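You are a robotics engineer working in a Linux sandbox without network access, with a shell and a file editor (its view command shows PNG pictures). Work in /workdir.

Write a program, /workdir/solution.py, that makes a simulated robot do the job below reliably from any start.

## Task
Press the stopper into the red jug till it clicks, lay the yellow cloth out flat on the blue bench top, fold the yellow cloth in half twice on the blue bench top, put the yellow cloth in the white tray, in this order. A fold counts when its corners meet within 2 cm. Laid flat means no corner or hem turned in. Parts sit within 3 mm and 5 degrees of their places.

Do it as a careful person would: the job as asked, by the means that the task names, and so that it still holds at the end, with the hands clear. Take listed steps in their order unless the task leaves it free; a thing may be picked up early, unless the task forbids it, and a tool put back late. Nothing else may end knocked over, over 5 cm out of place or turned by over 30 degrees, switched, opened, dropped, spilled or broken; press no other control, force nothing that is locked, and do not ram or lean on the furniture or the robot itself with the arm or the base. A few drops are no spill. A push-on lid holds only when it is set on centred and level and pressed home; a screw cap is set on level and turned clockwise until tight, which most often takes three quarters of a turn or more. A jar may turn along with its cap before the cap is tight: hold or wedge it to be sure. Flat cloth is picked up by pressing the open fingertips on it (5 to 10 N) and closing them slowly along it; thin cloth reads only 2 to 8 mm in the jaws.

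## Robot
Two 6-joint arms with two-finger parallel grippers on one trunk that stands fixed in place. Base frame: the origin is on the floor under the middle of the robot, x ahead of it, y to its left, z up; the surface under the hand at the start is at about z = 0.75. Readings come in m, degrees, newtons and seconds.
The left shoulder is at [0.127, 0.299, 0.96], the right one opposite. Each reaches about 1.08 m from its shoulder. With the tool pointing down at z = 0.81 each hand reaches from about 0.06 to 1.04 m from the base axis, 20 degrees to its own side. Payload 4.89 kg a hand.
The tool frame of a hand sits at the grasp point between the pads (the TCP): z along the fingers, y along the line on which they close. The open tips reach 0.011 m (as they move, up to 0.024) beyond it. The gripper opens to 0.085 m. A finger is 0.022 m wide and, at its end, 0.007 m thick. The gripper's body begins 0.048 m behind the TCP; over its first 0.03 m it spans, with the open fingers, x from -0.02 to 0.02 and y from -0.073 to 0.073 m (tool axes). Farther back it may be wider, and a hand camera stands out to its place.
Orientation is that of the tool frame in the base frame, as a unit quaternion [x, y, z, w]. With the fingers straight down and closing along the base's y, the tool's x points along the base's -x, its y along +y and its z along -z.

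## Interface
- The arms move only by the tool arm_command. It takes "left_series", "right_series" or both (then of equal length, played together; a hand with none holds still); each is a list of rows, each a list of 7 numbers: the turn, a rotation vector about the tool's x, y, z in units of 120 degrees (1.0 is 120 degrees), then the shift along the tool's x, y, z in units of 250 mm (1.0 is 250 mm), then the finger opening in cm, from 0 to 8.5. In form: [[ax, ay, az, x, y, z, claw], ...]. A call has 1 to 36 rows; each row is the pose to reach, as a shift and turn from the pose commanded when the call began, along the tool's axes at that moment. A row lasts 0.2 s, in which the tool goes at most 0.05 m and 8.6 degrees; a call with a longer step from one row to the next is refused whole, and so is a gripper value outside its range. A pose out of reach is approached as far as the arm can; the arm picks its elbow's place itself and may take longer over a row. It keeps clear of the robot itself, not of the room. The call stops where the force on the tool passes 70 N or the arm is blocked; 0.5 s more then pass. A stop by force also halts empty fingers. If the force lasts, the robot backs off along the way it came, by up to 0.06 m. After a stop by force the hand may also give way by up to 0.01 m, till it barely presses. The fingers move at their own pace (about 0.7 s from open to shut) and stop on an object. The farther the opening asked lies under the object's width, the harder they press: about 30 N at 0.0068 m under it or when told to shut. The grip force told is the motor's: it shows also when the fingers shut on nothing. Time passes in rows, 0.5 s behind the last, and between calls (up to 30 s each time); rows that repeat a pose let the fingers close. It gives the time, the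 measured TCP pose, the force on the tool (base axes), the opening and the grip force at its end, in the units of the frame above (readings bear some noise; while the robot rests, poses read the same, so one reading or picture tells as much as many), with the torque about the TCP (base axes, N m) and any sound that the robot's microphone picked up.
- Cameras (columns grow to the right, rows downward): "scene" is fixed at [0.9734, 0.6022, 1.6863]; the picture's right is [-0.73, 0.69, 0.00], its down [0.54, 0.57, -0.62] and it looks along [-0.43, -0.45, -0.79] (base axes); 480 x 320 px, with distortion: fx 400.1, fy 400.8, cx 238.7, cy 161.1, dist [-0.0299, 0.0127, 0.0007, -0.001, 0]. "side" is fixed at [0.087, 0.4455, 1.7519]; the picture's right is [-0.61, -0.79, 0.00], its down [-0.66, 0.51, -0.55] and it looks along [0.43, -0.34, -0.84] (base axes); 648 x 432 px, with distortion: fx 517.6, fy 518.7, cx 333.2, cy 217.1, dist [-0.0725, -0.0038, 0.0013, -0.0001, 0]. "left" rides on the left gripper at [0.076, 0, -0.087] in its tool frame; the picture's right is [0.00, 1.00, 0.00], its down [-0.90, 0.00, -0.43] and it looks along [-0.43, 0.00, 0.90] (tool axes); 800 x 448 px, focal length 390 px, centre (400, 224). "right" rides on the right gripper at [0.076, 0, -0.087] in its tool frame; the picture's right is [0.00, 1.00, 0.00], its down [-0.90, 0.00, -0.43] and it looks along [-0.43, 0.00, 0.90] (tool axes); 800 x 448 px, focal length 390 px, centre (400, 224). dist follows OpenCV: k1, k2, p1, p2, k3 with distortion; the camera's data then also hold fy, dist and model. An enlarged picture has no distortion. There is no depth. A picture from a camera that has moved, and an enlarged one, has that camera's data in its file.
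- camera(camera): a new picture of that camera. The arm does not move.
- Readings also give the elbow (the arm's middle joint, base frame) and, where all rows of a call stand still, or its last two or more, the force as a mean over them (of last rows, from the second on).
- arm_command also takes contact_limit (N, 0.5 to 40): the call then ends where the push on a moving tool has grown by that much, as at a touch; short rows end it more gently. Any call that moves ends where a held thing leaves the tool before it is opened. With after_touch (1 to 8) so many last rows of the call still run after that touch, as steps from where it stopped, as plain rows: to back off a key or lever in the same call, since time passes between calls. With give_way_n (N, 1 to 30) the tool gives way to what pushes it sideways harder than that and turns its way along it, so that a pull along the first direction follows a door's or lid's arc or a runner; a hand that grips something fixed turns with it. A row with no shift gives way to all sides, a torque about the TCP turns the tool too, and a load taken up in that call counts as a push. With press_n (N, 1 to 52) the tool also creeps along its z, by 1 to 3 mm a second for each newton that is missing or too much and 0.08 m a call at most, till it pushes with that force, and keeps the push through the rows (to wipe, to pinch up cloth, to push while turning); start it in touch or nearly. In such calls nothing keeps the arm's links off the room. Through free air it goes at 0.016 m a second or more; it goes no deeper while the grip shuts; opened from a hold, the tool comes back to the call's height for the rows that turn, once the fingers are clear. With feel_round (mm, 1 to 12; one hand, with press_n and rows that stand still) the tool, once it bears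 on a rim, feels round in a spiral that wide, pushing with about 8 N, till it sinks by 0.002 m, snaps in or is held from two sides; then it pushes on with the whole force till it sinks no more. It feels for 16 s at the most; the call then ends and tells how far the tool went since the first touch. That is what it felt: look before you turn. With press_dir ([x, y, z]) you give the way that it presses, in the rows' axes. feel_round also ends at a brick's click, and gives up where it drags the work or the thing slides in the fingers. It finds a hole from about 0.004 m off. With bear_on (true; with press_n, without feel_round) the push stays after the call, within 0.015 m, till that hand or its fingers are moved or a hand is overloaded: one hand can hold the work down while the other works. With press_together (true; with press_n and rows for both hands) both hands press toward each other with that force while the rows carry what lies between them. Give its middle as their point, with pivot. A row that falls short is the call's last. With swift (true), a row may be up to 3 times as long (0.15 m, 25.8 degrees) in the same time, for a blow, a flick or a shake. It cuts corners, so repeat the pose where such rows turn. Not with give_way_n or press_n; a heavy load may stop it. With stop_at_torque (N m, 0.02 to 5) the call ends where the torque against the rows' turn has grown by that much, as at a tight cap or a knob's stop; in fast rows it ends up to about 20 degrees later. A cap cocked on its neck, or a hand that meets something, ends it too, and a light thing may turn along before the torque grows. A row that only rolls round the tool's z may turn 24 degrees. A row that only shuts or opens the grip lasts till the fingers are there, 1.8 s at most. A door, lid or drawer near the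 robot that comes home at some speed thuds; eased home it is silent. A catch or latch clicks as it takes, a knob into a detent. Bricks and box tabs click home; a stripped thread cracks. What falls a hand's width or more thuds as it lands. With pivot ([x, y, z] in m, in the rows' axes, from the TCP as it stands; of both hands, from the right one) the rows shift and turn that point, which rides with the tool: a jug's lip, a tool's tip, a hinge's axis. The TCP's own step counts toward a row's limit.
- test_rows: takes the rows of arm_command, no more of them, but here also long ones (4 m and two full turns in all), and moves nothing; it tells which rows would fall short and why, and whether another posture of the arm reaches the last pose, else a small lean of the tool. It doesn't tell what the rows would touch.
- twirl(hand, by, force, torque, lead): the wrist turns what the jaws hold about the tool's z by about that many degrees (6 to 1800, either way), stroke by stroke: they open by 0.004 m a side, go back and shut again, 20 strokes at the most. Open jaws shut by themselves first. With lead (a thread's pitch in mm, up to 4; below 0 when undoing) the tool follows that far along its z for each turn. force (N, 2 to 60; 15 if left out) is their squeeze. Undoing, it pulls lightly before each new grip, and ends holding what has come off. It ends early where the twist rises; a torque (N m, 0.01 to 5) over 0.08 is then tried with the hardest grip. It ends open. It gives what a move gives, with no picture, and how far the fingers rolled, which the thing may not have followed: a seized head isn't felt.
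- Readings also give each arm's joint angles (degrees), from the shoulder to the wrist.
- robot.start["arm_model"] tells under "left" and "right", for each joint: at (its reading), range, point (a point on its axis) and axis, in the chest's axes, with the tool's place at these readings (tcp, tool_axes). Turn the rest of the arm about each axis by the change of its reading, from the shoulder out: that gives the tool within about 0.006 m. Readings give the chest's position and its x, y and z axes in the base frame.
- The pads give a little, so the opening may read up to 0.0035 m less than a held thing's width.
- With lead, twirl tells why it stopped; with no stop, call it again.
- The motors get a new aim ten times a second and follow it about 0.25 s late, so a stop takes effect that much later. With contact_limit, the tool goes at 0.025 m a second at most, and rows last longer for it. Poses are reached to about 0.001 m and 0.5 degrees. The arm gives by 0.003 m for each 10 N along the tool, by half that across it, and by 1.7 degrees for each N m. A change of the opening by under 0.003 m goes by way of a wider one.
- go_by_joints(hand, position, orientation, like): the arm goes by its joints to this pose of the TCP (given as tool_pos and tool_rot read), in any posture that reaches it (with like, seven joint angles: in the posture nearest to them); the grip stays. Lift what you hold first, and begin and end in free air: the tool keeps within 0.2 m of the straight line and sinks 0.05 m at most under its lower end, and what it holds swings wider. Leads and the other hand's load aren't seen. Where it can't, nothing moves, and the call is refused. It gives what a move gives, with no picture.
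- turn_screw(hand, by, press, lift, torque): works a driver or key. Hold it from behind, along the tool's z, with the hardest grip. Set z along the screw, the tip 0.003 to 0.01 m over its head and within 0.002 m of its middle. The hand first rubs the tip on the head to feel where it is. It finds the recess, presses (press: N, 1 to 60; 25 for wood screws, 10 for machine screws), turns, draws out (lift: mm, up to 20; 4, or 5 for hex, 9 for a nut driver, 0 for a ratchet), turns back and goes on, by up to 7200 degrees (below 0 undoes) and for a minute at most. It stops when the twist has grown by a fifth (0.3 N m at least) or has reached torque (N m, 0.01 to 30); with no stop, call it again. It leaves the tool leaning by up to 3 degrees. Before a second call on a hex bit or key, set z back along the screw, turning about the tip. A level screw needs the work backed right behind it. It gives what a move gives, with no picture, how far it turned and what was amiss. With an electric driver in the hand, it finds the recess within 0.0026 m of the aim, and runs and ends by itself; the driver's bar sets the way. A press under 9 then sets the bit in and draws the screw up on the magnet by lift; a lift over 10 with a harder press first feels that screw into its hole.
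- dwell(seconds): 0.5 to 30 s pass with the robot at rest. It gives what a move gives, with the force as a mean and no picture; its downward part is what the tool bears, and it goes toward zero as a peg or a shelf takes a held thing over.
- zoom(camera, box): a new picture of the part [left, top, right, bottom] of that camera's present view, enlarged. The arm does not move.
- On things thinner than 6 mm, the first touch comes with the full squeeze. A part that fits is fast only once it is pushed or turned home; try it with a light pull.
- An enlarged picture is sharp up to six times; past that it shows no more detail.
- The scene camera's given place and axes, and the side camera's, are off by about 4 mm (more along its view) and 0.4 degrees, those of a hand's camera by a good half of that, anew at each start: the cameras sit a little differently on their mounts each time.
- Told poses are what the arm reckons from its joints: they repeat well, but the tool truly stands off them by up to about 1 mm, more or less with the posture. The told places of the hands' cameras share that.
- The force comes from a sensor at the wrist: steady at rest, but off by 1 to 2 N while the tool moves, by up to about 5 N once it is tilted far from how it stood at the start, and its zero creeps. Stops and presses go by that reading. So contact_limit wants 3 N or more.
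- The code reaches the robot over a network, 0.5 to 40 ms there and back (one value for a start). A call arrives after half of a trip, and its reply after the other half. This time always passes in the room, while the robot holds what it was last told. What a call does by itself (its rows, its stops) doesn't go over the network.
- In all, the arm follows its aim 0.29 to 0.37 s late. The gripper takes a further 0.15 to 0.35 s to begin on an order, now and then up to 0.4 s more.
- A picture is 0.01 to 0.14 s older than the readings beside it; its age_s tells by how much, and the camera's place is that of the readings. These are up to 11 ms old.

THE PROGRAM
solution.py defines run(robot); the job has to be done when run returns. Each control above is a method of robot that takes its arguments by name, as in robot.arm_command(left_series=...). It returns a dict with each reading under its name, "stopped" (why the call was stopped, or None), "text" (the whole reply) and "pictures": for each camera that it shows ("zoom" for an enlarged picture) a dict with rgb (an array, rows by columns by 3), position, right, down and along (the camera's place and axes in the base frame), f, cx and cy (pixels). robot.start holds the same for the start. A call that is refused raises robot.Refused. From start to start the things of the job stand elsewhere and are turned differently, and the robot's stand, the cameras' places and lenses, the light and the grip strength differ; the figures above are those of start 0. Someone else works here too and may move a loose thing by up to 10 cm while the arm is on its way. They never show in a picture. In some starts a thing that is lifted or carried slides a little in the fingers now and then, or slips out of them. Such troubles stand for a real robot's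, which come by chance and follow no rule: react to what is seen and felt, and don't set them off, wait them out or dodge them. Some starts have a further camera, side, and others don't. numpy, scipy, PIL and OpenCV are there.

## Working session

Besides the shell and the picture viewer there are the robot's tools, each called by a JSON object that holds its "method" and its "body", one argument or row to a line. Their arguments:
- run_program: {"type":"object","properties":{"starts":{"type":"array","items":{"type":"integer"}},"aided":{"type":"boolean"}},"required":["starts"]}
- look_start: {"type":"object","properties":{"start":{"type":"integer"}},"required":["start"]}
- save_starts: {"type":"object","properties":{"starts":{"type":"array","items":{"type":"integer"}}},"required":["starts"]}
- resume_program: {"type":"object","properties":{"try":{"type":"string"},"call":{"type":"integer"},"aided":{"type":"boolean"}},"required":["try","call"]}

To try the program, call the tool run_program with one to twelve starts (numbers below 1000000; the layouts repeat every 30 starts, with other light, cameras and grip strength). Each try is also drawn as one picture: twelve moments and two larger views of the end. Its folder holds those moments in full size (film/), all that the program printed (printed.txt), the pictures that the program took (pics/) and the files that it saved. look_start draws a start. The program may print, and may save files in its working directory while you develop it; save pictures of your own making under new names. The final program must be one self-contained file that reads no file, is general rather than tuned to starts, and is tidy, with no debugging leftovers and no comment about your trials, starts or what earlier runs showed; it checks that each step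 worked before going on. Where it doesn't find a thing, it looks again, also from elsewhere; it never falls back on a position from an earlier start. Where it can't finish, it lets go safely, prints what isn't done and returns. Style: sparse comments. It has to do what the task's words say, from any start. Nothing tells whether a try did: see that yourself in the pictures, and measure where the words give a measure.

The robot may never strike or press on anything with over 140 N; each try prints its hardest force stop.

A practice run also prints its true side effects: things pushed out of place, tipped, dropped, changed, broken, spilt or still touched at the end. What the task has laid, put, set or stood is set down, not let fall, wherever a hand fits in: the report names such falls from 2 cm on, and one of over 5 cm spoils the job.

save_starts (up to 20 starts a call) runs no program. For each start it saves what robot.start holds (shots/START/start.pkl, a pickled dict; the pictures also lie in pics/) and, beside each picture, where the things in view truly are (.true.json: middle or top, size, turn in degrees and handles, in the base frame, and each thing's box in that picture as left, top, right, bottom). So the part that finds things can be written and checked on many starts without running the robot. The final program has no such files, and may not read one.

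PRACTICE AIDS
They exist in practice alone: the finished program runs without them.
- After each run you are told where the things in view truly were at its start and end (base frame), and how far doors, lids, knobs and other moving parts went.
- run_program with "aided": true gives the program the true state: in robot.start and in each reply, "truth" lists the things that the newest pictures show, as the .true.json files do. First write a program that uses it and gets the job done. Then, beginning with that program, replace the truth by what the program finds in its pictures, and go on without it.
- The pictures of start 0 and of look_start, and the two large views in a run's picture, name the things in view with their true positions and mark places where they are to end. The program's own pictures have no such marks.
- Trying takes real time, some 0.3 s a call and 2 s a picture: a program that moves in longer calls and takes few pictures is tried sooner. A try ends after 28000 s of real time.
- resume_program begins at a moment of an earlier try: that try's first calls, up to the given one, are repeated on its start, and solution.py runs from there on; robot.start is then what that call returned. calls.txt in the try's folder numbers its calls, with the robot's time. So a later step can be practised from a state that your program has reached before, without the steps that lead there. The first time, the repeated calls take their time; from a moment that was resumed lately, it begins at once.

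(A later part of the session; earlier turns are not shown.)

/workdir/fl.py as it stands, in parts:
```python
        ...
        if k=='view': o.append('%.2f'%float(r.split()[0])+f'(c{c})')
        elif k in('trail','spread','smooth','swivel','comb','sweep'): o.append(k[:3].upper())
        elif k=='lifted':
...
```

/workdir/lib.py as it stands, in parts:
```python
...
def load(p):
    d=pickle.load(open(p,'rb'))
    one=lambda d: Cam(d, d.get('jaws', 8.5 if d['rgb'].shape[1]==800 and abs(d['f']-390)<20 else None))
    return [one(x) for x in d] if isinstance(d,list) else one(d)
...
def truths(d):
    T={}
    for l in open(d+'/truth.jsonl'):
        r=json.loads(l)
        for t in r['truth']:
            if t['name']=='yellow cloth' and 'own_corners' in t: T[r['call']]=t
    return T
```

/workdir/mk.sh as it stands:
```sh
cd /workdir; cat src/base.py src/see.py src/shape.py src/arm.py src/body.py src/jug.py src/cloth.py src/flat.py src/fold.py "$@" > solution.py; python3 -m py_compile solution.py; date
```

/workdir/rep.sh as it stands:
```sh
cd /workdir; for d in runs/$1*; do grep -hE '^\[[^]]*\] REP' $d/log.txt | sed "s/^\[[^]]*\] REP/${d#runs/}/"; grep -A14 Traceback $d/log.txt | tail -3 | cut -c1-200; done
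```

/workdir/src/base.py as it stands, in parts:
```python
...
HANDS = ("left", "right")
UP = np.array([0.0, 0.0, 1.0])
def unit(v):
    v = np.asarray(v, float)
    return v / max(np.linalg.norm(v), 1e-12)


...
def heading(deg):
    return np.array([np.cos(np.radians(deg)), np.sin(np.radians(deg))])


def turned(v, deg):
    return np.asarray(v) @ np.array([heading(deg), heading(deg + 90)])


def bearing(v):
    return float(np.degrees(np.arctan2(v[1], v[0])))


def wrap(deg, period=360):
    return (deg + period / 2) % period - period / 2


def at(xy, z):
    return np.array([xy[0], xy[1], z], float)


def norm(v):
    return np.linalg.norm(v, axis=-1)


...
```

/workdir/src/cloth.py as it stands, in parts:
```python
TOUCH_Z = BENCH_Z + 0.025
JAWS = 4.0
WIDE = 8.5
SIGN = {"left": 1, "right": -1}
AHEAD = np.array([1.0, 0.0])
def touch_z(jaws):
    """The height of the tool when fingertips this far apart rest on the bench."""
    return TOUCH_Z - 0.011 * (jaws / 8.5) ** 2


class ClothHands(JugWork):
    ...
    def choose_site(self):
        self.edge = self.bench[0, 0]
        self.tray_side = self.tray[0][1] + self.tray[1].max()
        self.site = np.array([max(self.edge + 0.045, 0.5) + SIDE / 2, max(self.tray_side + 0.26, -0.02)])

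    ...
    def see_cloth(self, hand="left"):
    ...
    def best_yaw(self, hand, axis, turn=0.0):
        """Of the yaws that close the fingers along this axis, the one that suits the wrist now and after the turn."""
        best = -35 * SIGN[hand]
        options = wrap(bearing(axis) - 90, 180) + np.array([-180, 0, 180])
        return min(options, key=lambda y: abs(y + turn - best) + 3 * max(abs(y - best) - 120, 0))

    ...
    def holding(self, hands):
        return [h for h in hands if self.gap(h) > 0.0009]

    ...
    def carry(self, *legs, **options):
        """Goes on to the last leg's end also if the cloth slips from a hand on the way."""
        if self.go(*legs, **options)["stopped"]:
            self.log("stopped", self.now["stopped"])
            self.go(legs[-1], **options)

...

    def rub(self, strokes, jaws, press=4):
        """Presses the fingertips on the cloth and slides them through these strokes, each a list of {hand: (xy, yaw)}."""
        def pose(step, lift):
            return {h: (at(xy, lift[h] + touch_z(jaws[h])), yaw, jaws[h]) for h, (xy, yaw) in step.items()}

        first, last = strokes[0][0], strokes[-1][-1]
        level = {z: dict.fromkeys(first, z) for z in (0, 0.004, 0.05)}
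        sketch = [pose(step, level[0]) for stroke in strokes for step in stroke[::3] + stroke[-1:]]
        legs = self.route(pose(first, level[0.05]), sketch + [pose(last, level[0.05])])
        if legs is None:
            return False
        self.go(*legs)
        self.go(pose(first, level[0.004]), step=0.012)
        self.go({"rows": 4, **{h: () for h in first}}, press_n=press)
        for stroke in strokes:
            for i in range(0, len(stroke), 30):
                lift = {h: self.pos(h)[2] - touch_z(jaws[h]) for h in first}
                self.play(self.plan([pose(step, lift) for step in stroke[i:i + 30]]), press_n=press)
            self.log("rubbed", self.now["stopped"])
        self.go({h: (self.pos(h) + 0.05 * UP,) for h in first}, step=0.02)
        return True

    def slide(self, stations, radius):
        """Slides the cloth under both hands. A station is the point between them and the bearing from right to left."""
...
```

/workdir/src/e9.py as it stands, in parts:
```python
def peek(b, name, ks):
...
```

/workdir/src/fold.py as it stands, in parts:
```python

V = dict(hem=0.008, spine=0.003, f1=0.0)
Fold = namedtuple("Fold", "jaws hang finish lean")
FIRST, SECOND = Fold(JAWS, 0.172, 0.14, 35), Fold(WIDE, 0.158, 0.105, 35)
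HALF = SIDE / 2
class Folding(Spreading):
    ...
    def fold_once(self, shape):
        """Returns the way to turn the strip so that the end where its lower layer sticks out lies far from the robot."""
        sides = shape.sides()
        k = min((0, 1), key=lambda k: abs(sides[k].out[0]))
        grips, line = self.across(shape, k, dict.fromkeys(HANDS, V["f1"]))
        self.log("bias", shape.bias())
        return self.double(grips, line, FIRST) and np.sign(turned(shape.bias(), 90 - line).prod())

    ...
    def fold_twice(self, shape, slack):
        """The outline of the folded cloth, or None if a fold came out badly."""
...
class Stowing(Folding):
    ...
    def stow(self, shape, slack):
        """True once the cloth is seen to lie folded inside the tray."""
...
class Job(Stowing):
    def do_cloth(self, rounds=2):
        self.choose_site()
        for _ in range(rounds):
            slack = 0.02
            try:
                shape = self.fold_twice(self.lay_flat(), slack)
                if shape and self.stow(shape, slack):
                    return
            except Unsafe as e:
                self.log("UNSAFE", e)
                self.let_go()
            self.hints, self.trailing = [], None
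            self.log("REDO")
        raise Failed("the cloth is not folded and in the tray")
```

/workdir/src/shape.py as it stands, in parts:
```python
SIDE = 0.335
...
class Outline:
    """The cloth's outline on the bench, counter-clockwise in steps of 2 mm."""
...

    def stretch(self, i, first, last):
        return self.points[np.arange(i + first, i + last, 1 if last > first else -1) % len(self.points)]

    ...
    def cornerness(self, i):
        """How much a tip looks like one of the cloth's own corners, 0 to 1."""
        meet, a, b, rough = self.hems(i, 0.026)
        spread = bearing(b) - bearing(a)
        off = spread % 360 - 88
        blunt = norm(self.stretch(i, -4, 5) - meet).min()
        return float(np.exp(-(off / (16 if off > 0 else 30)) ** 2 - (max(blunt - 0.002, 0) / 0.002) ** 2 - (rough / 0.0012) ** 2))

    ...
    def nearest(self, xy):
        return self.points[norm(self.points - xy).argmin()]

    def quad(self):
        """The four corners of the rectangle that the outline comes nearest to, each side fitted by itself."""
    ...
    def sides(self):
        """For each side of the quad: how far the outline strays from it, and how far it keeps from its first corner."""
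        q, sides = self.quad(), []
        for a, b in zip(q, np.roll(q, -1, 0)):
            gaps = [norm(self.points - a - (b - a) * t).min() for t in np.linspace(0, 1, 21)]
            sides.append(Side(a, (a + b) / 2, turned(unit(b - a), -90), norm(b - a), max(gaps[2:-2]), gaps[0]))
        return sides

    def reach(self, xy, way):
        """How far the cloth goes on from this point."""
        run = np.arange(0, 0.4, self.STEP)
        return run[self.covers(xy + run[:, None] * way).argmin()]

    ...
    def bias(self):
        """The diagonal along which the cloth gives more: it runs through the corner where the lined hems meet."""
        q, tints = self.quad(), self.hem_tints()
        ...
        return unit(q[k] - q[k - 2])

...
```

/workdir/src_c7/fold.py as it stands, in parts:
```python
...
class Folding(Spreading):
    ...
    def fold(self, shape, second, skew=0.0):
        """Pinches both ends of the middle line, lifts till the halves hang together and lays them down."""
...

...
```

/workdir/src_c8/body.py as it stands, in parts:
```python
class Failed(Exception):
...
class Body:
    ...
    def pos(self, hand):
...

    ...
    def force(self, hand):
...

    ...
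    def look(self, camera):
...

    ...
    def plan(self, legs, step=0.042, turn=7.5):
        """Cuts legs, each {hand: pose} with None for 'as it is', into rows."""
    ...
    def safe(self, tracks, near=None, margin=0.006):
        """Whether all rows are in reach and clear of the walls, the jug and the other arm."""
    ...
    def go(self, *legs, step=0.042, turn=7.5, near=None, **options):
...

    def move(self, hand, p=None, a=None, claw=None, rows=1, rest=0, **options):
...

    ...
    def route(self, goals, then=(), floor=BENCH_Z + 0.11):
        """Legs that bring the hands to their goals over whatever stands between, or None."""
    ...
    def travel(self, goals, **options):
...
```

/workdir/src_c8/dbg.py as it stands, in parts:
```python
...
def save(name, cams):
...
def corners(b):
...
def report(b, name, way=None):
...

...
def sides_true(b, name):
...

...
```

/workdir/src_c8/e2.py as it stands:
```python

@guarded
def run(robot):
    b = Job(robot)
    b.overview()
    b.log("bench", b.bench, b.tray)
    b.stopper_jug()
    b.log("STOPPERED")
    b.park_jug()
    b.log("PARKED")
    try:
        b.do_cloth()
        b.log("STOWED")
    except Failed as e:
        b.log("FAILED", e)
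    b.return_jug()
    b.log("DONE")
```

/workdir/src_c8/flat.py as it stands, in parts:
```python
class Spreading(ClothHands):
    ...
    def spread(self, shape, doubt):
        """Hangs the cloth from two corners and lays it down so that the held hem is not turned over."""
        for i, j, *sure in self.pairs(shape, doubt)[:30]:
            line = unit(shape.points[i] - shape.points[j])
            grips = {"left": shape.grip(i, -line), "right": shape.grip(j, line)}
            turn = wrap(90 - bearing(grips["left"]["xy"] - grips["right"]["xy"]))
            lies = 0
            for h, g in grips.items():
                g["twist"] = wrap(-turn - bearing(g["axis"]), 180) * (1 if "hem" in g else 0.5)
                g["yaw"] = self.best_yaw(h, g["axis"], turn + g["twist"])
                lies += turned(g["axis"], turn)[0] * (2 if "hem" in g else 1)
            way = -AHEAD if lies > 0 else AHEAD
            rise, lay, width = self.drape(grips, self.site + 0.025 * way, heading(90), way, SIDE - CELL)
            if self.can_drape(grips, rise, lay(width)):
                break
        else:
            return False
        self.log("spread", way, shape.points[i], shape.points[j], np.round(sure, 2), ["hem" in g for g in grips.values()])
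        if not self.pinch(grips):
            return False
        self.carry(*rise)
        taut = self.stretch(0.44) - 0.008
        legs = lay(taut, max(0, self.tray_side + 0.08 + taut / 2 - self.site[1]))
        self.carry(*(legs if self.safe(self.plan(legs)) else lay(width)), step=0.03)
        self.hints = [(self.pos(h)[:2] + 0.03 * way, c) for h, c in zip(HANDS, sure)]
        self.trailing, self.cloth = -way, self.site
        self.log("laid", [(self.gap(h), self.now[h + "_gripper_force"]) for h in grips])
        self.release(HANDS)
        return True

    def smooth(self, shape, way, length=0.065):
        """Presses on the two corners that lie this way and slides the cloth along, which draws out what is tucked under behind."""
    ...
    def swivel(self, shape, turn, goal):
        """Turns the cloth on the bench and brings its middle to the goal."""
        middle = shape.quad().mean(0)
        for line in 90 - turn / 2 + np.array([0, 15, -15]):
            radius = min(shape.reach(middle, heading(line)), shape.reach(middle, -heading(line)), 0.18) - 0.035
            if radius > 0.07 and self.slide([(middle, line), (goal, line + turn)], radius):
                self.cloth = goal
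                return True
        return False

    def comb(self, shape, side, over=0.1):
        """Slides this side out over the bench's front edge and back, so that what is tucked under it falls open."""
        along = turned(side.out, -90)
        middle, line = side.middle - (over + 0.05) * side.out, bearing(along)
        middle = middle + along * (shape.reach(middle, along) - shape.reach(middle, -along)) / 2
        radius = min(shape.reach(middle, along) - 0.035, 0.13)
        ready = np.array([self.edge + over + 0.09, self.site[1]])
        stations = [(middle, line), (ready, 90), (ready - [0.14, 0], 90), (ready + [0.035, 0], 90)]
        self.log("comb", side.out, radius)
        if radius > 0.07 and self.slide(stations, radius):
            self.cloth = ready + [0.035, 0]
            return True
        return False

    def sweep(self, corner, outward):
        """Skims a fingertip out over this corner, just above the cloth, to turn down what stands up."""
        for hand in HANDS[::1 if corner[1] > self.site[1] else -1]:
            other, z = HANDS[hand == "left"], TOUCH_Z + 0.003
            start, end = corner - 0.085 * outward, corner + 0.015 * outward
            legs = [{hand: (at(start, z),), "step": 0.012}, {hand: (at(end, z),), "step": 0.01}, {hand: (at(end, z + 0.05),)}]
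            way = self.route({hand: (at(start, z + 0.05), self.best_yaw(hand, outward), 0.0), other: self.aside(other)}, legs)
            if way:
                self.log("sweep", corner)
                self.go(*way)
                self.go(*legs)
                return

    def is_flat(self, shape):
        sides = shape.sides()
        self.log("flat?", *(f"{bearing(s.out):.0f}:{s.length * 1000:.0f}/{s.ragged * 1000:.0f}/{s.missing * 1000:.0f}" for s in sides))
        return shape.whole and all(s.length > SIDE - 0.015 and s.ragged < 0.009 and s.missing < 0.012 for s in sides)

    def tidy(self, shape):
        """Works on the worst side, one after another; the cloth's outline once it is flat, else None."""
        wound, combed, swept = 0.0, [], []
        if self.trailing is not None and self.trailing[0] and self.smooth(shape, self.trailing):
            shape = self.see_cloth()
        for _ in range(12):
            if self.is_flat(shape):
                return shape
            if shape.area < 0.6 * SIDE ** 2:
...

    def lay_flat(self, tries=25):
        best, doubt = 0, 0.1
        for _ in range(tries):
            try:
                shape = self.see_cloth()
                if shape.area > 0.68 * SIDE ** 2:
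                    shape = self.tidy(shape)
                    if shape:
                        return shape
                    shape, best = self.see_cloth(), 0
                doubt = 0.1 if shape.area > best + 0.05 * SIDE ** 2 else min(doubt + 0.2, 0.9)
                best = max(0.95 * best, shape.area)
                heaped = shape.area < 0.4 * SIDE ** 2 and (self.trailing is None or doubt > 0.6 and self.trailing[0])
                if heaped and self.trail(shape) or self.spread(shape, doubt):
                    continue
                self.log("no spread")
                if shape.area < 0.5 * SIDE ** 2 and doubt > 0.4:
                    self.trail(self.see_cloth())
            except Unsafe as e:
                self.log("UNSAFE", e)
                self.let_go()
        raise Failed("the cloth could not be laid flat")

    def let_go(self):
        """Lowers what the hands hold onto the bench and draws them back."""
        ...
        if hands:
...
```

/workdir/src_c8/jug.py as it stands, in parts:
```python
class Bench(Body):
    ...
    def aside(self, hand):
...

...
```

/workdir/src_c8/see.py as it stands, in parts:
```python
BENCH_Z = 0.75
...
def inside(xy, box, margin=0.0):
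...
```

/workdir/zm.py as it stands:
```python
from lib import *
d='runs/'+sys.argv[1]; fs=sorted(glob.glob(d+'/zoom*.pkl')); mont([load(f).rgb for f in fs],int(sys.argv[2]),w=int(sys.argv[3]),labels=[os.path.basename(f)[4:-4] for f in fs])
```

{"method": "resume_program", "body": {
  "try": "061_start43",
  "call": 274,
  "aided": true
}}

```text
start 43: the program ran to its end; ended at 637 s after 24 calls; force stops 0; side effects: none; picture: runs/065_start43/film.png
truly, at the start (base frame, m): small red jug middle [0.574, 0.218, 0.842], turned 7.0 degrees; small black stopper middle [0.514, 0.374, 0.77], turned -74.0 degrees; yellow cloth middle [0.812, 0.237, 0.771], its own corners [[0.742, 0.281, 0.782], [0.783, 0.172, 0.751], [0.766, 0.178, 0.765], [0.862, 0.353, 0.751]], 25% lying open; blue bench top top [0.775, -0.02, 0.75], turned -90.0 degrees; tray top [0.645, -0.34, 0.754], turned -90.0 degrees
truly, at the end (base frame, m): small red jug middle [0.486, 0.512, 0.842], turned 7.0 degrees; small black stopper middle [0.498, 0.514, 0.931], turned -75.0 degrees; yellow cloth middle [0.59, 0.111, 0.758], its own corners [[0.76, 0.22, 0.758], [0.737, -0.049, 0.751], [0.414, 0.019, 0.753], [0.473, 0.279, 0.751]], 73% lying open; blue bench top top [0.775, -0.02, 0.75], turned -90.0 degrees; tray top [0.645, -0.34, 0.754], turned -90.0 degrees; white tray middle [0.645, -0.34, 0.766], turned -90.0 degrees
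```

```bash
cd /workdir; sh rep.sh 065; python3 zm.py 065_start43 2 700
```

```text
065_start43 a [316. 332. 313. 311.] [22.  1.  3.  1.] 0.97
065_start43 iron [270. 330. 267. 293.] [8. 1. 3. 1.] 0.73
```

View /workdir/v/a.jpg

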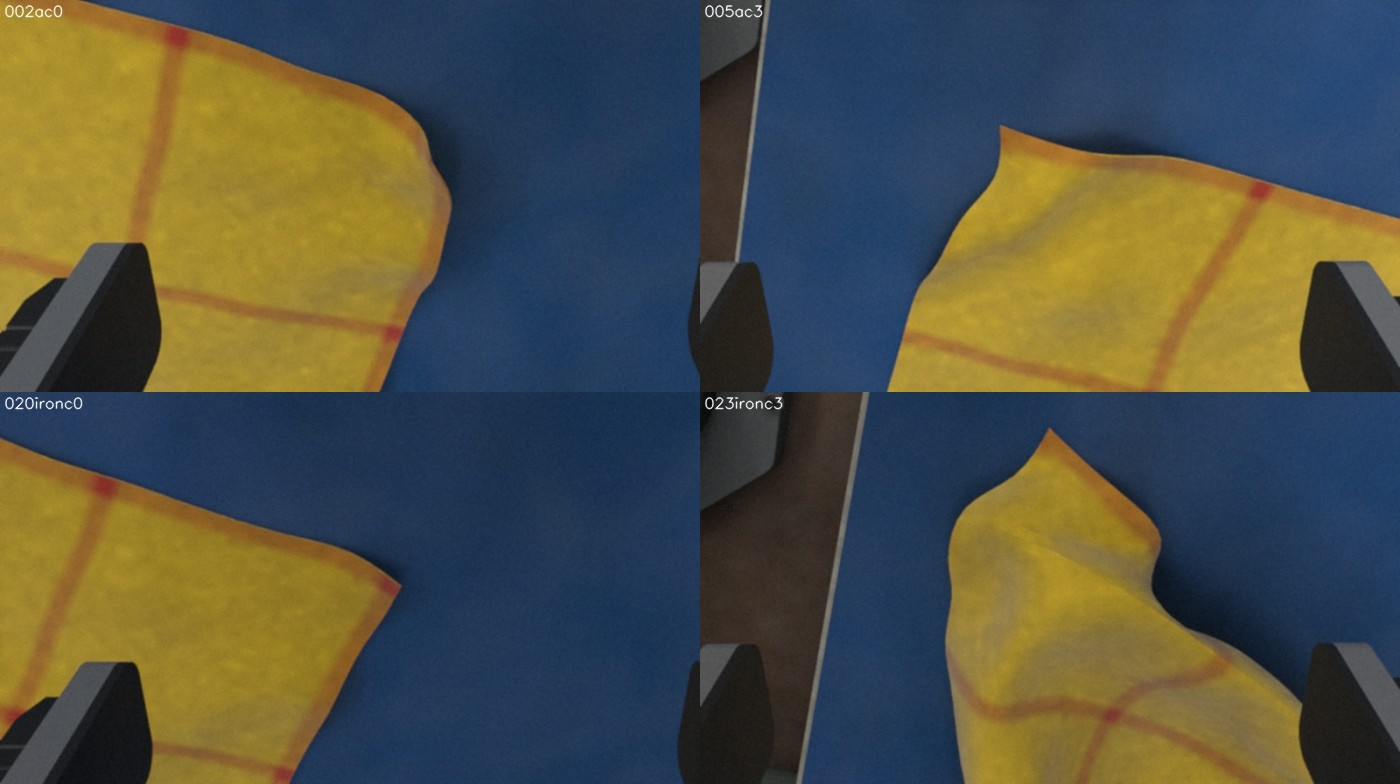

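```bash
cd /workdir && cat > exp.py <<'E'
def pat(b, k, inset, press, j0=0.0, j1=None):
    C = corners(b); mid = C.mean(0)[:2]; out = unit(C[k][:2] - mid); s = C[k][:2] - inset * out
    b.travel({"left": (at(s, TOUCH_Z + 0.05), b.best_yaw("left", out), j0)})
    b.go({"left": (at(s, touch_z(j0) + 0.004),)}, step=0.012)
    b.go({"rows": 4, "left": ()}, press_n=press)
    if j1: b.go({"rows": 4, "ease": True, "left": (None, None, j1)}, press_n=press)
    b.go({"left": (b.pos("left") + 0.05 * UP,)}, step=0.02)
def experiment(b):
    pat(b, 0, 0.025, 6); pat(b, 3, 0.035, 6)
    peek(b, "pat", (0, 3))
    pat(b, 0, 0.035, 4, 1.0, 5.5); pat(b, 3, 0.04, 4, 1.0, 5.5)
    peek(b, "open", (0, 3))
E
```

```text
(no output)
```

{"method": "resume_program", "body": {
  "try": "061_start43",
  "call": 274,
  "aided": true
}}

```text
start 43: the program ran to its end; ended at 648 s after 30 calls; force stops 0; side effects: none; picture: runs/066_start43/film.png
truly, at the start (base frame, m): small red jug middle [0.574, 0.218, 0.842], turned 7.0 degrees; small black stopper middle [0.514, 0.374, 0.77], turned -74.0 degrees; yellow cloth middle [0.812, 0.237, 0.771], its own corners [[0.742, 0.281, 0.782], [0.783, 0.172, 0.751], [0.766, 0.178, 0.765], [0.862, 0.353, 0.751]], 25% lying open; blue bench top top [0.775, -0.02, 0.75], turned -90.0 degrees; tray top [0.645, -0.34, 0.754], turned -90.0 degrees
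truly, at the end (base frame, m): small red jug middle [0.486, 0.512, 0.842], turned 7.0 degrees; small black stopper middle [0.498, 0.514, 0.931], turned -75.0 degrees; yellow cloth middle [0.641, 0.053, 0.751], its own corners [[0.818, 0.207, 0.755], [0.796, -0.118, 0.751], [0.469, -0.101, 0.753], [0.487, 0.227, 0.756]], 98% lying open; blue bench top top [0.775, -0.02, 0.75], turned -90.0 degrees; tray top [0.645, -0.34, 0.754], turned -90.0 degrees; white tray middle [0.645, -0.34, 0.766], turned -90.0 degrees
```

```bash
cd /workdir; sh rep.sh 066; python3 zm.py 066_start43 2 600; grep -E '^ +c(8|9|10|11|12|13|14|15|16|17) ' runs/065_start43/log.txt | cut -c1-220
```

```text
066_start43 pat [317. 332. 317. 314.] [20.  1.  3.  3.] 0.97
066_start43 open [326. 327. 329. 332.] [5. 1. 3. 6.] 0.98
      c8 t609.4 {} l:4 p[0.7506 0.1476 0.7803] a[-47.  -0.   0.] f[-0.2  0.1  0.5] g0.0 24.8 r:4 p[0.6396 0.0435 0.7778] a[90.  0. -0.] f[-0.3 -0.8  0.2] g0.0 16.4 
      c9 t610.9 {'press_n': 12, 'bear_on': True} r:4 p[0.6403 0.0439 0.7752] a[90.  0. -0.] f[-0.5 -1.4 12. ] g0.0 17.0 
      c10 t612.4 {'press_n': 4} l:4 p[0.7499 0.1475 0.7753] a[-47.  -0.   0.] f[-0.5  0.   2.3] g0.0 25.2 
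      c11 t615.3 {'press_n': 4} l:11 p[0.8117 0.2041 0.7755] a[-47.  -0.  -0.] f[-3.1 -3.3  5.4] g0.0 25.1 
      c12 t616.6 {} l:3 p[0.8122 0.2053 0.8238] a[-47.  -0.   0.] f[-0.4 -0.1 -0.3] g0.0 25.2 r:3 p[0.6399 0.0435 0.8185] a[90.  0. -0.] f[-0.2 -0.4 -0.6] g0.0 17.1 
      c13 t620.4 {} l:15 p[0.5629 0.166  0.8256] a[40.  0.  0.] f[-0.7  0.3  0.6] g0.0 24.8 r:15 p[0.6563 0.0568 0.8251] a[90.  0. -0.] f[-0.5 -0.7  0.6] g0.0 16.4 
      c14 t621.9 {} l:4 p[0.5634 0.1666 0.7794] a[40.  0.  0.] f[-0.2  0.3  0.6] g0.0 24.6 r:4 p[0.6558 0.0571 0.7782] a[90.  0. -0.] f[-0.6 -0.4  0.3] g0.0 16.9 
      c15 t623.4 {'press_n': 12, 'bear_on': True} r:4 p[0.6561 0.0572 0.7752] a[90.  0. -0.] f[-2.3 -0.5 12.4] g0.0 17.0 
      c16 t624.9 {'press_n': 4} l:4 p[0.5627 0.1664 0.7751] a[40.  0.  0.] f[ 0.3 -0.2  1.7] g0.0 25.3 
      c17 t627.8 {'press_n': 4} l:11 p[0.5106 0.2298 0.775 ] a[40.  1. -0.] f[ 6.3 -7.4  5.6] g0.0 25.1 
```

View /workdir/v/a.jpg

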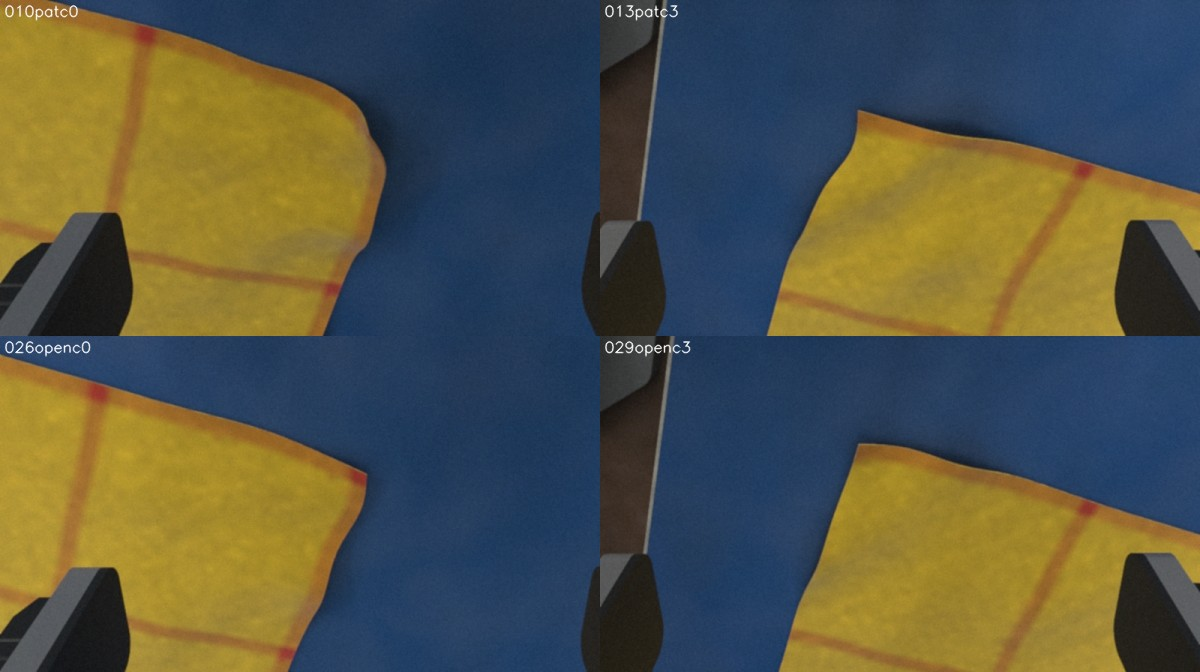

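```bash
cd /workdir && grep -h -B1 -E '^\[.*taut' runs/061_start{39,41,42,43}/log.txt | grep -v '^--' | sed -E 's/p\[[^]]*\] a\[[^]]*\]//g; s/ +/ /g' | cut -c1-150 | paste - - | cut -c1-210 | awk '{print}' | sed -E "s/\{'contact_limit': 3\}//; s/\[\"?'?stopped[^\t]*/STOP/"
```

```text
 c57 t106.4  l:21 f[-0.5 -1.2 0.4] g0.0021 27.2 r:21 f[ 0.9 0.5 -1.1] g0.0045 26.9 STOP	[106.4 157s c57] taut 0.25280009889238575
 c74 t143.1  l:17 f[ 0. -1.9 0.6] g0.0015 27.2 r:17 f[0.7 2.4 0.4] g0.0027 26.9 STOP	[143.1 249s c74] taut 0.296000337837645
 c127 t256.1  l:20 f[-0.2 -0.9 0.4] g0.0021 8.2 r:20 f[ 0.6 1.6 -1.4] g0.0024 4.9 STOP	[256.1 494s c127] taut 0.3448071054952319
 c309 t666.3  l:21 f[-0.3 -4.7 -0.1] g0.0021 26.6 r:21 f[-0.5 4.5 0.8] g0.0021 5.3 STOP	[666.3 1146s c309] taut 0.24590183000539056
 c324 t698.7  l:20 f[-0.3 -1.8 0.4] g0.0027 6.7 r:20 f[ 0.5 2. -1. ] g0.0021 10.8 STOP	[698.7 1339s c324] taut 0.2658084460659593
 c435 t982.4  l:16 f[-0.2 -2.2 0.7] g0.0015 26.8 r:16 f[ 0.4 2.4 -0.6] g0.0015 27.0 STOP	[982.4 2087s c435] taut 0.2950013728781614
 c59 t115.4  l:20 f[0.8 0.2 0.5] g0.0023 5.0 r:20 f[-0.5 -0.1 0.1] g0.002 4.7 STOP	[115.4 185s c59] taut 0.30420016436550457
 c187 t396.7  l:21 f[ 1.9 -6.7 2.7] g0.0016 40.8 r:21 f[-1. 7.4 0. ] g0.0023 40.9 STOP	[396.7 704s c187] taut 0.22820089833302587
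 c229 t492.3  l:17 f[ 1.1 -0.6 0.2] g0.0029 41.3 r:17 f[ 0. 1.1 -0.5] g0.0023 6.2 STOP	[492.3 885s c229] taut 0.28971189136795883
 c57 t103.2  l:14 f[-2.1 -0.9 -1.3] g0.0019 9.8 r:14 f[-1.2 1.7 -0.7] g0.0019 10.7 STOP	[103.2 151s c57] taut 0.37440033386737254
 c72 t137.0  l:19 f[-0.2 -1.1 -0.3] g0.0019 28.7 r:19 f[0.1 1. 0. ] g0.0019 9.1 STOP	[137.0 220s c72] taut 0.29250700846304517
 c243 t523.4  l:20 f[ 0.2 -1.2 0.3] g0.0022 29.1 r:20 f[0.4 0.6 0.2] g0.003 28.7 STOP	[523.4 827s c243] taut 0.2684019746574156
 c262 t559.3  l:17 f[-2. -3.1 -0.9] g0.0019 28.8 r:17 f[-1.1 2.6 -0.9] g0.0022 29.1 STOP	[559.3 896s c262] taut 0.27970804421753764
 c279 t594.2  l:21 f[ 0. -3.7 -0.2] g0.0019 29.1 r:21 f[-0.1 2.7 -0.2] g0.0015 28.7 ['stops so far: 1, the hardest at 70 N', 'stop	[594.2 951s c279] taut 0.23342831876188458
 c57 t106.4  l:21 f[ 0.1 -1.1 -0.3] g0.002 6.3 r:21 f[-0.3 1.1 -0.2] g0.0031 30.8 STOP	[106.4 159s c57] taut 0.26821463420179
 c165 t346.8  l:16 f[-0.8 -2.2 0.6] g0.0031 7.3 r:16 f[ 0.3 3.6 -0.9] g0.0027 10.1 STOP	[346.8 613s c165] taut 0.3102013700807913
 c180 t380.4  l:18 f[-0.2 -0.4 -0.1] g0.0024 5.4 r:18 f[-0.5 -0.5 0.2] g0.0027 6.6 STOP	[380.4 683s c180] taut 0.28870100450119673
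 c210 t447.8  l:17 f[-0.8 -0.9 0.7] g0.0017 8.0 r:17 f[ 0.3 1.4 -0.6] g0.0027 11.0 STOP	[447.8 817s c210] taut 0.2950025084639112
 c225 t483.4  l:17 f[-0.7 -1.8 1. ] g0.002 11.8 r:17 f[ 0.5 2.5 -0.9] g0.0031 30.4 STOP	[483.4 885s c225] taut 0.32060070180833977
 c240 t516.3  l:20 f[-0.2 0.4 -0.3] g0.0024 8.6 r:20 f[-0.3 -0.4 0.2] g0.002 3.2 STOP	[516.3 941s c240] taut 0.27940710441934
```

```bash
cd /workdir && cat >> src/shape.py <<'E'

    def tucked(self, side):
        """By how much the pattern's first inner line lies too near this side, at the worst of four places."""
        along, run, worst = turned(side.out, 90), np.arange(0.016, 0.078, 0.001), 0.0
        for t in (0.15, 0.38, 0.62, 0.85):
            foot = self.nearest(side.start + t * side.length * along)
            tint = np.array([self.tint(foot - d * side.out - 0.008 * along, foot - d * side.out + 0.008 * along) for d in run])
            lines = run[tint > np.median(tint) + 0.055]
            worst = max(worst, *(0.079 - lines), 0)
        return worst
E
cat > t26.py <<'E'
from lib import *
B=np.array([[0,-1],[1.3,1.]])
for a in sys.argv[1:]:
    r,ns=a.split(':'); T=truths('runs/'+r)
    for n in map(int,ns.split(',')):
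        c=load(f'runs/{r}/view{n:03d}.pkl'); C=np.array(T[n]['own_corners']); sh=Outline(c,np.array(T[n]['centre'][:2]),0.3,B)
        o=[]
        for s in sorted(sh.sides(),key=lambda s:(bearing(s.out)+45)%360):
            i=norm(sh.points-s.start).argmin(); k=norm(C[:,:2]-s.start).argmin()
            tips=[j for j in sh.tips() if norm(sh.points[j]-s.start)<0.03]
            o.append(f"{bearing(s.out):4.0f}:{s.length*1000:.0f} r{s.ragged*1000:<2.0f} t{sh.tucked(s)*1000:<2.0f} |c{k} m{s.missing*1000:<2.0f} q{max([sh.cornerness(j) for j in tips]+[0]):.1f}|")
        print(r[9:],n,*o)
E
python3 t26.py 061_start39:143,165,201,215,336,373,382,402,440,447,456 061_start41:64,109,308 061_start42:93,120,161,284,291,325 061_start43:87,274
```

```text
39 143   14:329 r2  t3  |c3 m4  q0.9|  106:242 r5  t5  |c2 m5  q0.8| -177:333 r16 t52 |c1 m21 q0.0|  -75:305 r2  t2  |c0 m4  q0.0|
39 165   -1:330 r4  t0  |c0 m4  q0.6|   88:332 r1  t4  |c3 m4  q0.9|  178:328 r38 t19 |c2 m4  q0.8|  -93:334 r41 t20 |c1 m62 q0.0|
39 201    1:332 r2  t4  |c3 m4  q0.8|   93:303 r1  t4  |c2 m6  q0.8| -179:329 r3  t0  |c1 m4  q0.9|  -88:303 r3  t0  |c0 m4  q0.7|
39 215   -9:320 r4  t0  |c1 m4  q0.8|   82:325 r4  t0  |c0 m4  q0.8|  170:332 r4  t5  |c3 m7  q0.9|  -96:332 r4  t4  |c2 m9  q0.8|
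39 336    8:318 r5  t5  |c1 m11 q0.0|   96:324 r6  t8  |c2 m12 q0.7| -173:317 r4  t0  |c3 m7  q0.1|  -84:332 r1  t0  |c0 m6  q0.3|
39 373   -6:316 r6  t0  |c0 m7  q0.1|   84:321 r4  t6  |c1 m8  q0.0|  172:320 r5  t4  |c2 m7  q0.8|  -95:329 r2  t0  |c3 m11 q0.1|
39 382   16:320 r5  t4  |c0 m19 q0.3|   92:260 r9  t4  |c1 m1  q0.1| -179:330 r8  t3  |c2 m4  q0.8|  -85:343 r3  t0  |c3 m14 q0.2|
39 402   -1:314 r5  t5  |c1 m7  q0.0|   87:326 r2  t3  |c2 m4  q0.8|  180:334 r2  t0  |c3 m7  q0.5|  -89:323 r6  t0  |c0 m8  q0.4|
39 440   -1:332 r1  t0  |c3 m5  q0.0|   90:327 r10 t0  |c0 m8  q0.3|  179:326 r7  t12 |c1 m25 q0.0|  -92:327 r3  t3  |c2 m12 q0.0|
39 447   -2:330 r2  t0  |c3 m5  q0.0|   88:330 r4  t0  |c0 m6  q0.4|  177:327 r2  t6  |c1 m20 q0.0|  -92:332 r3  t3  |c2 m7  q0.3|
39 456    2:333 r2  t0  |c3 m6  q0.0|   92:326 r2  t0  |c0 m6  q0.5| -179:327 r4  t3  |c1 m10 q0.3|  -89:332 r3  t3  |c2 m5  q0.8|
41 64    1:327 r6  t35 |c2 m15 q0.3|   88:293 r2  t63 |c3 m13 q0.1|  179:330 r6  t0  |c0 m7  q0.9|  -92:302 r7  t6  |c1 m5  q1.0|
41 109   -3:333 r4  t0  |c0 m4  q0.9|   87:338 r4  t2  |c1 m8  q0.7|  177:335 r1  t2  |c2 m5  q0.5|  -93:336 r1  t0  |c3 m2  q0.9|
41 308  -14:334 r3  t0  |c1 m3  q0.6|   79:330 r4  t0  |c0 m8  q1.0|  163:333 r9  t0  |c3 m1  q0.8| -102:348 r2  t2  |c2 m4  q0.1|
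42 93    9:288 r2  t0  |c1 m10 q0.5|   89:286 r34 t63 |c0 m3  q0.0|  179:337 r7  t2  |c3 m11 q0.7|  -82:340 r4  t3  |c2 m18 q0.1|
42 120    0:321 r6  t10 |c3 m2  q0.6|   96:340 r1  t4  |c2 m15 q0.1| -175:329 r2  t0  |c1 m6  q0.8|  -82:310 r3  t4  |c0 m13 q0.1|
42 161   -2:322 r4  t2  |c3 m2  q0.6|   92:336 r2  t2  |c2 m12 q0.2| -180:331 r2  t0  |c1 m6  q0.8|  -87:324 r2  t3  |c0 m11 q0.2|
42 284   -2:336 r10 t30 |c2 m2  q0.3|   93:303 r6  t2  |c1 m23 q0.0|  179:318 r2  t0  |c0 m7  q0.1|  -91:301 r3  t3  |c3 m6  q0.8|
42 291   -1:333 r22 t11 |c2 m14 q0.2|   91:326 r12 t0  |c1 m38 q0.0|  178:321 r3  t0  |c0 m5  q0.2|  -91:332 r4  t3  |c3 m5  q0.7|
42 325   -1:321 r3  t3  |c0 m9  q0.1|   90:335 r4  t3  |c3 m8  q0.4| -179:330 r4  t2  |c2 m11 q0.3|  -88:323 r2  t0  |c1 m7  q0.7|
43 87   12:327 r5  t4  |c2 m12 q0.6|  101:358 r11 t0  |c1 m3  q0.7| -162:333 r5  t63 |c0 m11 q0.0|  -79:322 r7  t7  |c3 m3  q0.6|
43 274   -4:325 r6  t0  |c1 m2  q0.7|   89:332 r3  t0  |c0 m5  q0.3|  176:328 r3  t5  |c3 m10 q0.0|  -91:333 r5  t2  |c2 m11 q0.4|
```

```bash
cd /workdir && python3 - <<'E'
def sub(f,a,b):
    s=open(f).read(); assert s.count(a)==1,(f,a,s.count(a)); open(f,'w').write(s.replace(a,b))
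def cut(f,a,b,new):
    s=open(f).read(); i=s.index(a); j=s.index(b,i) if b else len(s); open(f,'w').write(s[:i]+new+s[j:])
cut('src/shape.py','    def tucked(',None,'''    def tucked(self, side):
        """By how much the pattern's first inner line lies too near this side."""
        along, run, short = turned(side.out, 90), np.arange(0.016, 0.078, 0.001), []
        for t in (0.15, 0.38, 0.62, 0.85):
            foot = self.nearest(side.start + t * side.length * along)
            tint = np.array([self.tint(foot - d * side.out - 0.008 * along, foot - d * side.out + 0.008 * along) for d in run])
            short.append(np.max(0.079 - run[tint > np.median(tint) + 0.055], initial=0))
        return sorted(short)[2]

    def sharpness(self, corner):
        return max((self.cornerness(i) for i in self.tips() if norm(self.points[i] - corner) < 0.02), default=0)
''')
cut('src/cloth.py','    def stretch(','    def rub(','''    def stretch(self, widest=0.44):
        """Draws the hands apart till the cloth is just taut, since a harder pull leaves it out of shape; how far apart they are."""
        def pull():
            return (self.force("right") - self.force("left")) @ line / 2

        line = unit(self.pos("left") - self.pos("right"))
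        slack = min(pull(), 1.0)
        for _ in range(9):
            width = norm(self.pos("left") - self.pos("right"))
            leg = {"rest": 3, **{h: (self.pos(h) + s * 0.011 * line,) for h, s in SIGN.items()}}
            self.log("pull", round(width, 3), round(pull() - slack, 1), self.now["stopped"])
            if pull() - slack > 0.6 or width > widest or len(self.holding(HANDS)) < 2 or not self.safe(self.plan([leg])):
                break
            if self.go(leg, step=0.005, contact_limit=3)["stopped"]:
                break
        self.log("taut", norm(self.pos("left") - self.pos("right")))
        return norm(self.pos("left") - self.pos("right"))

''')
sub('src/flat.py','''        self.carry(*rise)
        taut = self.stretch(0.44) - 0.008''','''        self.carry(*rise, {"rows": 3, **dict.fromkeys(HANDS, ())})
        taut = self.stretch() - 0.008''')
sub('src/cloth.py','''            self.go(legs[-1], **options)''','''            self.go(*legs[-2:] if "rows" in legs[-1] else legs[-1:], **options)''')
sub('src/cloth.py','''            self.go(*legs[-2:] if "rows" in legs[-1] else legs[-1:], **options)''','''            self.go(legs[-1], **options)''')
sub('src/flat.py','''self.carry(*rise, {"rows": 3, **dict.fromkeys(HANDS, ())})''','''self.carry(*rise[:-1], dict(rise[-1], rest=3))''')
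cut('src/flat.py','    def comb(','    def lay_flat(','''    def comb(self, shape, side, over=0.1):
        """Slides this side out over the bench's front edge and back, so that what is tucked in there falls open."""
        along = turned(side.out, -90)
        middle, line = side.middle - (over + 0.05) * side.out, bearing(along)
        middle = middle + along * (shape.reach(middle, along) - shape.reach(middle, -along)) / 2
        radius = min(shape.reach(middle, along) - 0.035, 0.13)
        hidden = SIDE - min(s.length for s in shape.sides() if abs(s.out @ side.out) < 0.5)
        ready = np.array([self.edge + over + 0.09, self.site[1]])
        back = ready + np.clip(hidden, 0.02, 0.08) * AHEAD
        self.log("comb", side.out, radius)
        if radius > 0.07 and self.slide([(middle, line), (ready, 90), (ready - 0.14 * AHEAD, 90), (back, 90)], radius):
            self.cloth = back
            return True
        return False

    def widen(self, shape, k):
        """Presses near both ends of the short side k and draws the hands apart, which pulls out a ridge."""
        side, opposite = shape.sides()[k], shape.sides()[k - 2]
        middle = side.middle - side.out * (0.15 if opposite.length < side.length + 0.008 else 0.07)
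        for line in sorted(bearing(side.out) + np.array([90, -90]), key=lambda a: abs(wrap(a - 90))):
            line = 90 + wrap(line - 90)
            ends = {h: middle + s * heading(line) * (shape.reach(middle, s * heading(line)) - 0.025) for h, s in SIGN.items()}
            stroke = [{h: (ends[h] + s * d * heading(line), line - 90 - 90 * s) for h, s in SIGN.items()}
                      for d in np.linspace(0, (SIDE - side.length) / 2, 5)]
            if self.rub([stroke], dict.fromkeys(HANDS, WIDE), 3):
                self.log("widen", line, side.length)
                return True
        return False

    def iron(self, shape, corner):
        """Presses the fingertips by a cupped corner and opens them along its diagonal."""
        inward, tip = unit(shape.middle - corner), shape.nearest(corner)
        xy = tip + inward * max(norm(tip - corner) + 0.015, 0.035)
        for hand in HANDS[::1 if corner[1] > shape.middle[1] else -1]:
            other, touch = HANDS[hand == "left"], {hand: (at(xy, touch_z(1.0) + 0.004),), "step": 0.012}
            way = self.route({hand: (at(xy, TOUCH_Z + 0.05), self.best_yaw(hand, inward), 1.0), other: self.aside(other)},
                             [touch, {hand: (None, None, 5.5)}])
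            if way:
                self.log("iron", corner)
                self.go(*way, touch)
                self.go({"rows": 4, hand: ()}, {"rows": 4, "ease": True, hand: (None, None, 5.5)}, press_n=4)
                self.move(hand, self.pos(hand) + 0.05 * UP, step=0.02)
                return

    def tidy(self, shape):
        """Works on one flaw after another; the cloth's outline once it is flat, else None."""
        wound, target, tried = 0.0, None, []

        def times(work, way):
            return sum(w == work and abs(wrap(bearing(way) - wound - d)) < 40 for w, d in tried)

        def note(work, way):
            tried.append((work, bearing(way) - wound))

        if self.trailing is not None and self.trailing[0] and self.smooth(shape, self.trailing):
            shape = self.see_cloth()
        self.hints, self.trailing = [], None
        clear = np.array([max(self.edge + 0.21, 0.6), self.site[1]])
        for _ in range(20):
            if shape.area < 0.6 * SIDE ** 2:
                return None
            sides = shape.sides()
            flaws = [max(s.ragged + 0.005, shape.tucked(s) + 0.003, s.missing, sides[k - 3].missing, SIDE - 0.05 - sides[k - 1].length)
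                     for k, s in enumerate(sides)]
            rough = [k for k in range(4) if flaws[k] > 0.016 and times("comb", sides[k].out) < 2]
            cupped = [s.start for k, s in enumerate(sides) if times("iron", s.start - shape.middle) < 2
                      and shape.sharpness(s.start) < 0.45 and s.missing < 0.03
                      and (s.missing < 0.016 or times("comb", s.out) + times("comb", sides[k - 1].out))]
            short = [k for k, s in enumerate(sides) if s.length < SIDE - 0.014 and not times("widen", s.out)]
            self.log("flat?", *(f"{bearing(s.out):.0f}:{s.length * 1000:.0f} r{s.ragged * 1000:.0f} t{shape.tucked(s) * 1000:.0f} |m{s.missing * 1000:.0f} q{shape.sharpness(s.start):.1f}|" for s in sides))
            if target is None and rough and not any(times("comb", c - shape.middle) or norm(shape.nearest(c) - c) > 0.016 for c in cupped):
                k = max(rough, key=lambda k: flaws[k] * 0.3 ** times("comb", sides[k].out) * (1 - 0.1 * sides[k].out[0]))
                target = bearing(sides[k].out) - wound
            if target is not None:
                side = max(sides, key=lambda s: s.out @ heading(target + wound))
                turn = wrap(180 - bearing(side.out))
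                if abs(turn) <= 40:
                    note("comb", side.out)
                    wound, target = wound + turn * self.comb(shape, side), None
                elif self.swivel(shape, np.clip(turn, -90, 90), clear):
                    wound += np.clip(turn, -90, 90)
                else:
                    return None
            elif not inside(shape.points, self.bench, 0.008).all():
                self.swivel(shape, 0, clear)
            elif cupped:
                note("iron", cupped[0] - shape.middle)
                self.iron(shape, cupped[0])
            elif short:
                k = min(short, key=lambda k: sides[k].length)
                note("widen", sides[k].out)
                self.widen(shape, k)
            else:
                return shape if shape.whole and max(flaws) <= 0.016 and min(s.length for s in sides) > SIDE - 0.022 else None
            shape = self.see_cloth()
        return None

''')
sub('src/flat.py','''not any(times("comb", c - shape.middle) or norm(shape.nearest(c) - c) > 0.016 for c in cupped)''','''all(norm(shape.nearest(c) - c) < 0.016 for c in cupped)''')
sub('src/flat.py','''        middle = shape.quad().mean(0)
        for line in 90''','''        middle = shape.quad().mean(0)
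        self.log("swivel", turn)
        for line in 90''')
sub('src/fold.py','V = dict(hem=0.008, spine=0.003, f1=0.0)','V = dict(hem=0.008, spine=0.003, f1=0.0075)')
sub('src/fold.py','Fold(JAWS, 0.172, 0.14, 35)','Fold(6.2, 0.165, 0.14, 35)')
cut('src/fold.py','    def do_cloth(',None,'''    def do_cloth(self, rounds=6):
        self.choose_site()
        for _ in range(rounds):
            slack = 0.02
            try:
                shape = self.fold_twice(self.lay_flat(), slack)
                if shape:
                    closeups(self, shape, "pack")
                if shape and self.stow(shape, slack):
                    closeups(self, self.see_cloth("right"), "tray", "right")
                    return
            except Unsafe as e:
                self.log("UNSAFE", e)
                self.let_go()
            self.hints, self.trailing = [], None
            self.log("REDO")
            if self.now["time"] > 480:
                break
        raise Failed("the cloth is not folded and in the tray")
''')
sub('src/fold.py','''        self.log("bias", shape.bias())''','''        self.log("bias", shape.bias())
        sides_true(self, "flat")''')
open('src/dbg.py','a').write('''
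def closeups(b, shape, name, hand="left"):
    try:
        b.travel({hand: (at(shape.middle + [-0.02, 0], BENCH_Z + 0.2), 0, 8.5)})
        save(f"close{b.ncall + 1:03d}{name}", b.look(hand)); report(b, name)
    except Unsafe: pass
''')
E
sed -i "s/'swivel','comb','sweep'/'swivel','comb','sweep','iron','widen'/" fl.py; sh mk.sh src/dbg.py src/e2.py; cat t20.py | head -50
```

```text
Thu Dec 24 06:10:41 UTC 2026
from fake import *
import traceback
G=program(); G['hung']=G['report']=lambda *a:None; G['corners']=lambda b:np.zeros(3)
sq=np.array([[-1,-1],[1,-1],[1,1],[-1,1]])*0.1675
for n in eval(sys.argv[1]):
    r=Fake(n); b=G['Job'](r); b.bench=r.bench; b.tray=(r.tray,np.array([.115,.115]),0.,True); b.jug=np.array([b.bench[0, 0] + 0.065, b.bench[1, 1] - 0.07]); b.choose_site()
    def put(c,a,sc=1,h="left"): r.cloth=c+turned(sq*sc,a); b.cloth=c; return b.see_cloth(h)
    o=[]
    def t(name,f):
        try: v=f(); o.append(f"{name}:{'Y' if v else str(getattr(b,'why','')).replace('array','').replace(' ','')[:70]}")
        except Exception as e: o.append(f"{name}:EXC{str(e).replace('np.float64','')[:200]} {[f.name+str(f.lineno) for f in traceback.extract_tb(e.__traceback__)][2:]}")
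    for a in (2,35): t('f1',lambda:b.fold_once(put(b.site,a)))
    c=b.cloth
    for s in (1,-1):
        b.spine=-np.array([1.,0])
        t('turn',lambda:b.turn_strip(put(c,90,[1,.49]),s))
        t('f2',lambda:b.fold_again(put(b.cloth,90+72*s,[1,.49])))
    t('tray',lambda:b.check_tray() or norm(b.tray[0]-r.tray)<0.004)
    t('spin',lambda:b.spin(put(c,0,.49),heading(-90),r.tray+[0,.265]))
    t('tow',lambda:b.tow(b.spine_of(put(r.tray+[0,.265],0,.49,"right")),r.tray,heading(-90)))
    t('see',lambda:put(r.tray,0,.49,"right").whole)
    t('fetch',lambda:b.trail(put(r.tray,0,.49)))
    print(n,b.site,*o)
```

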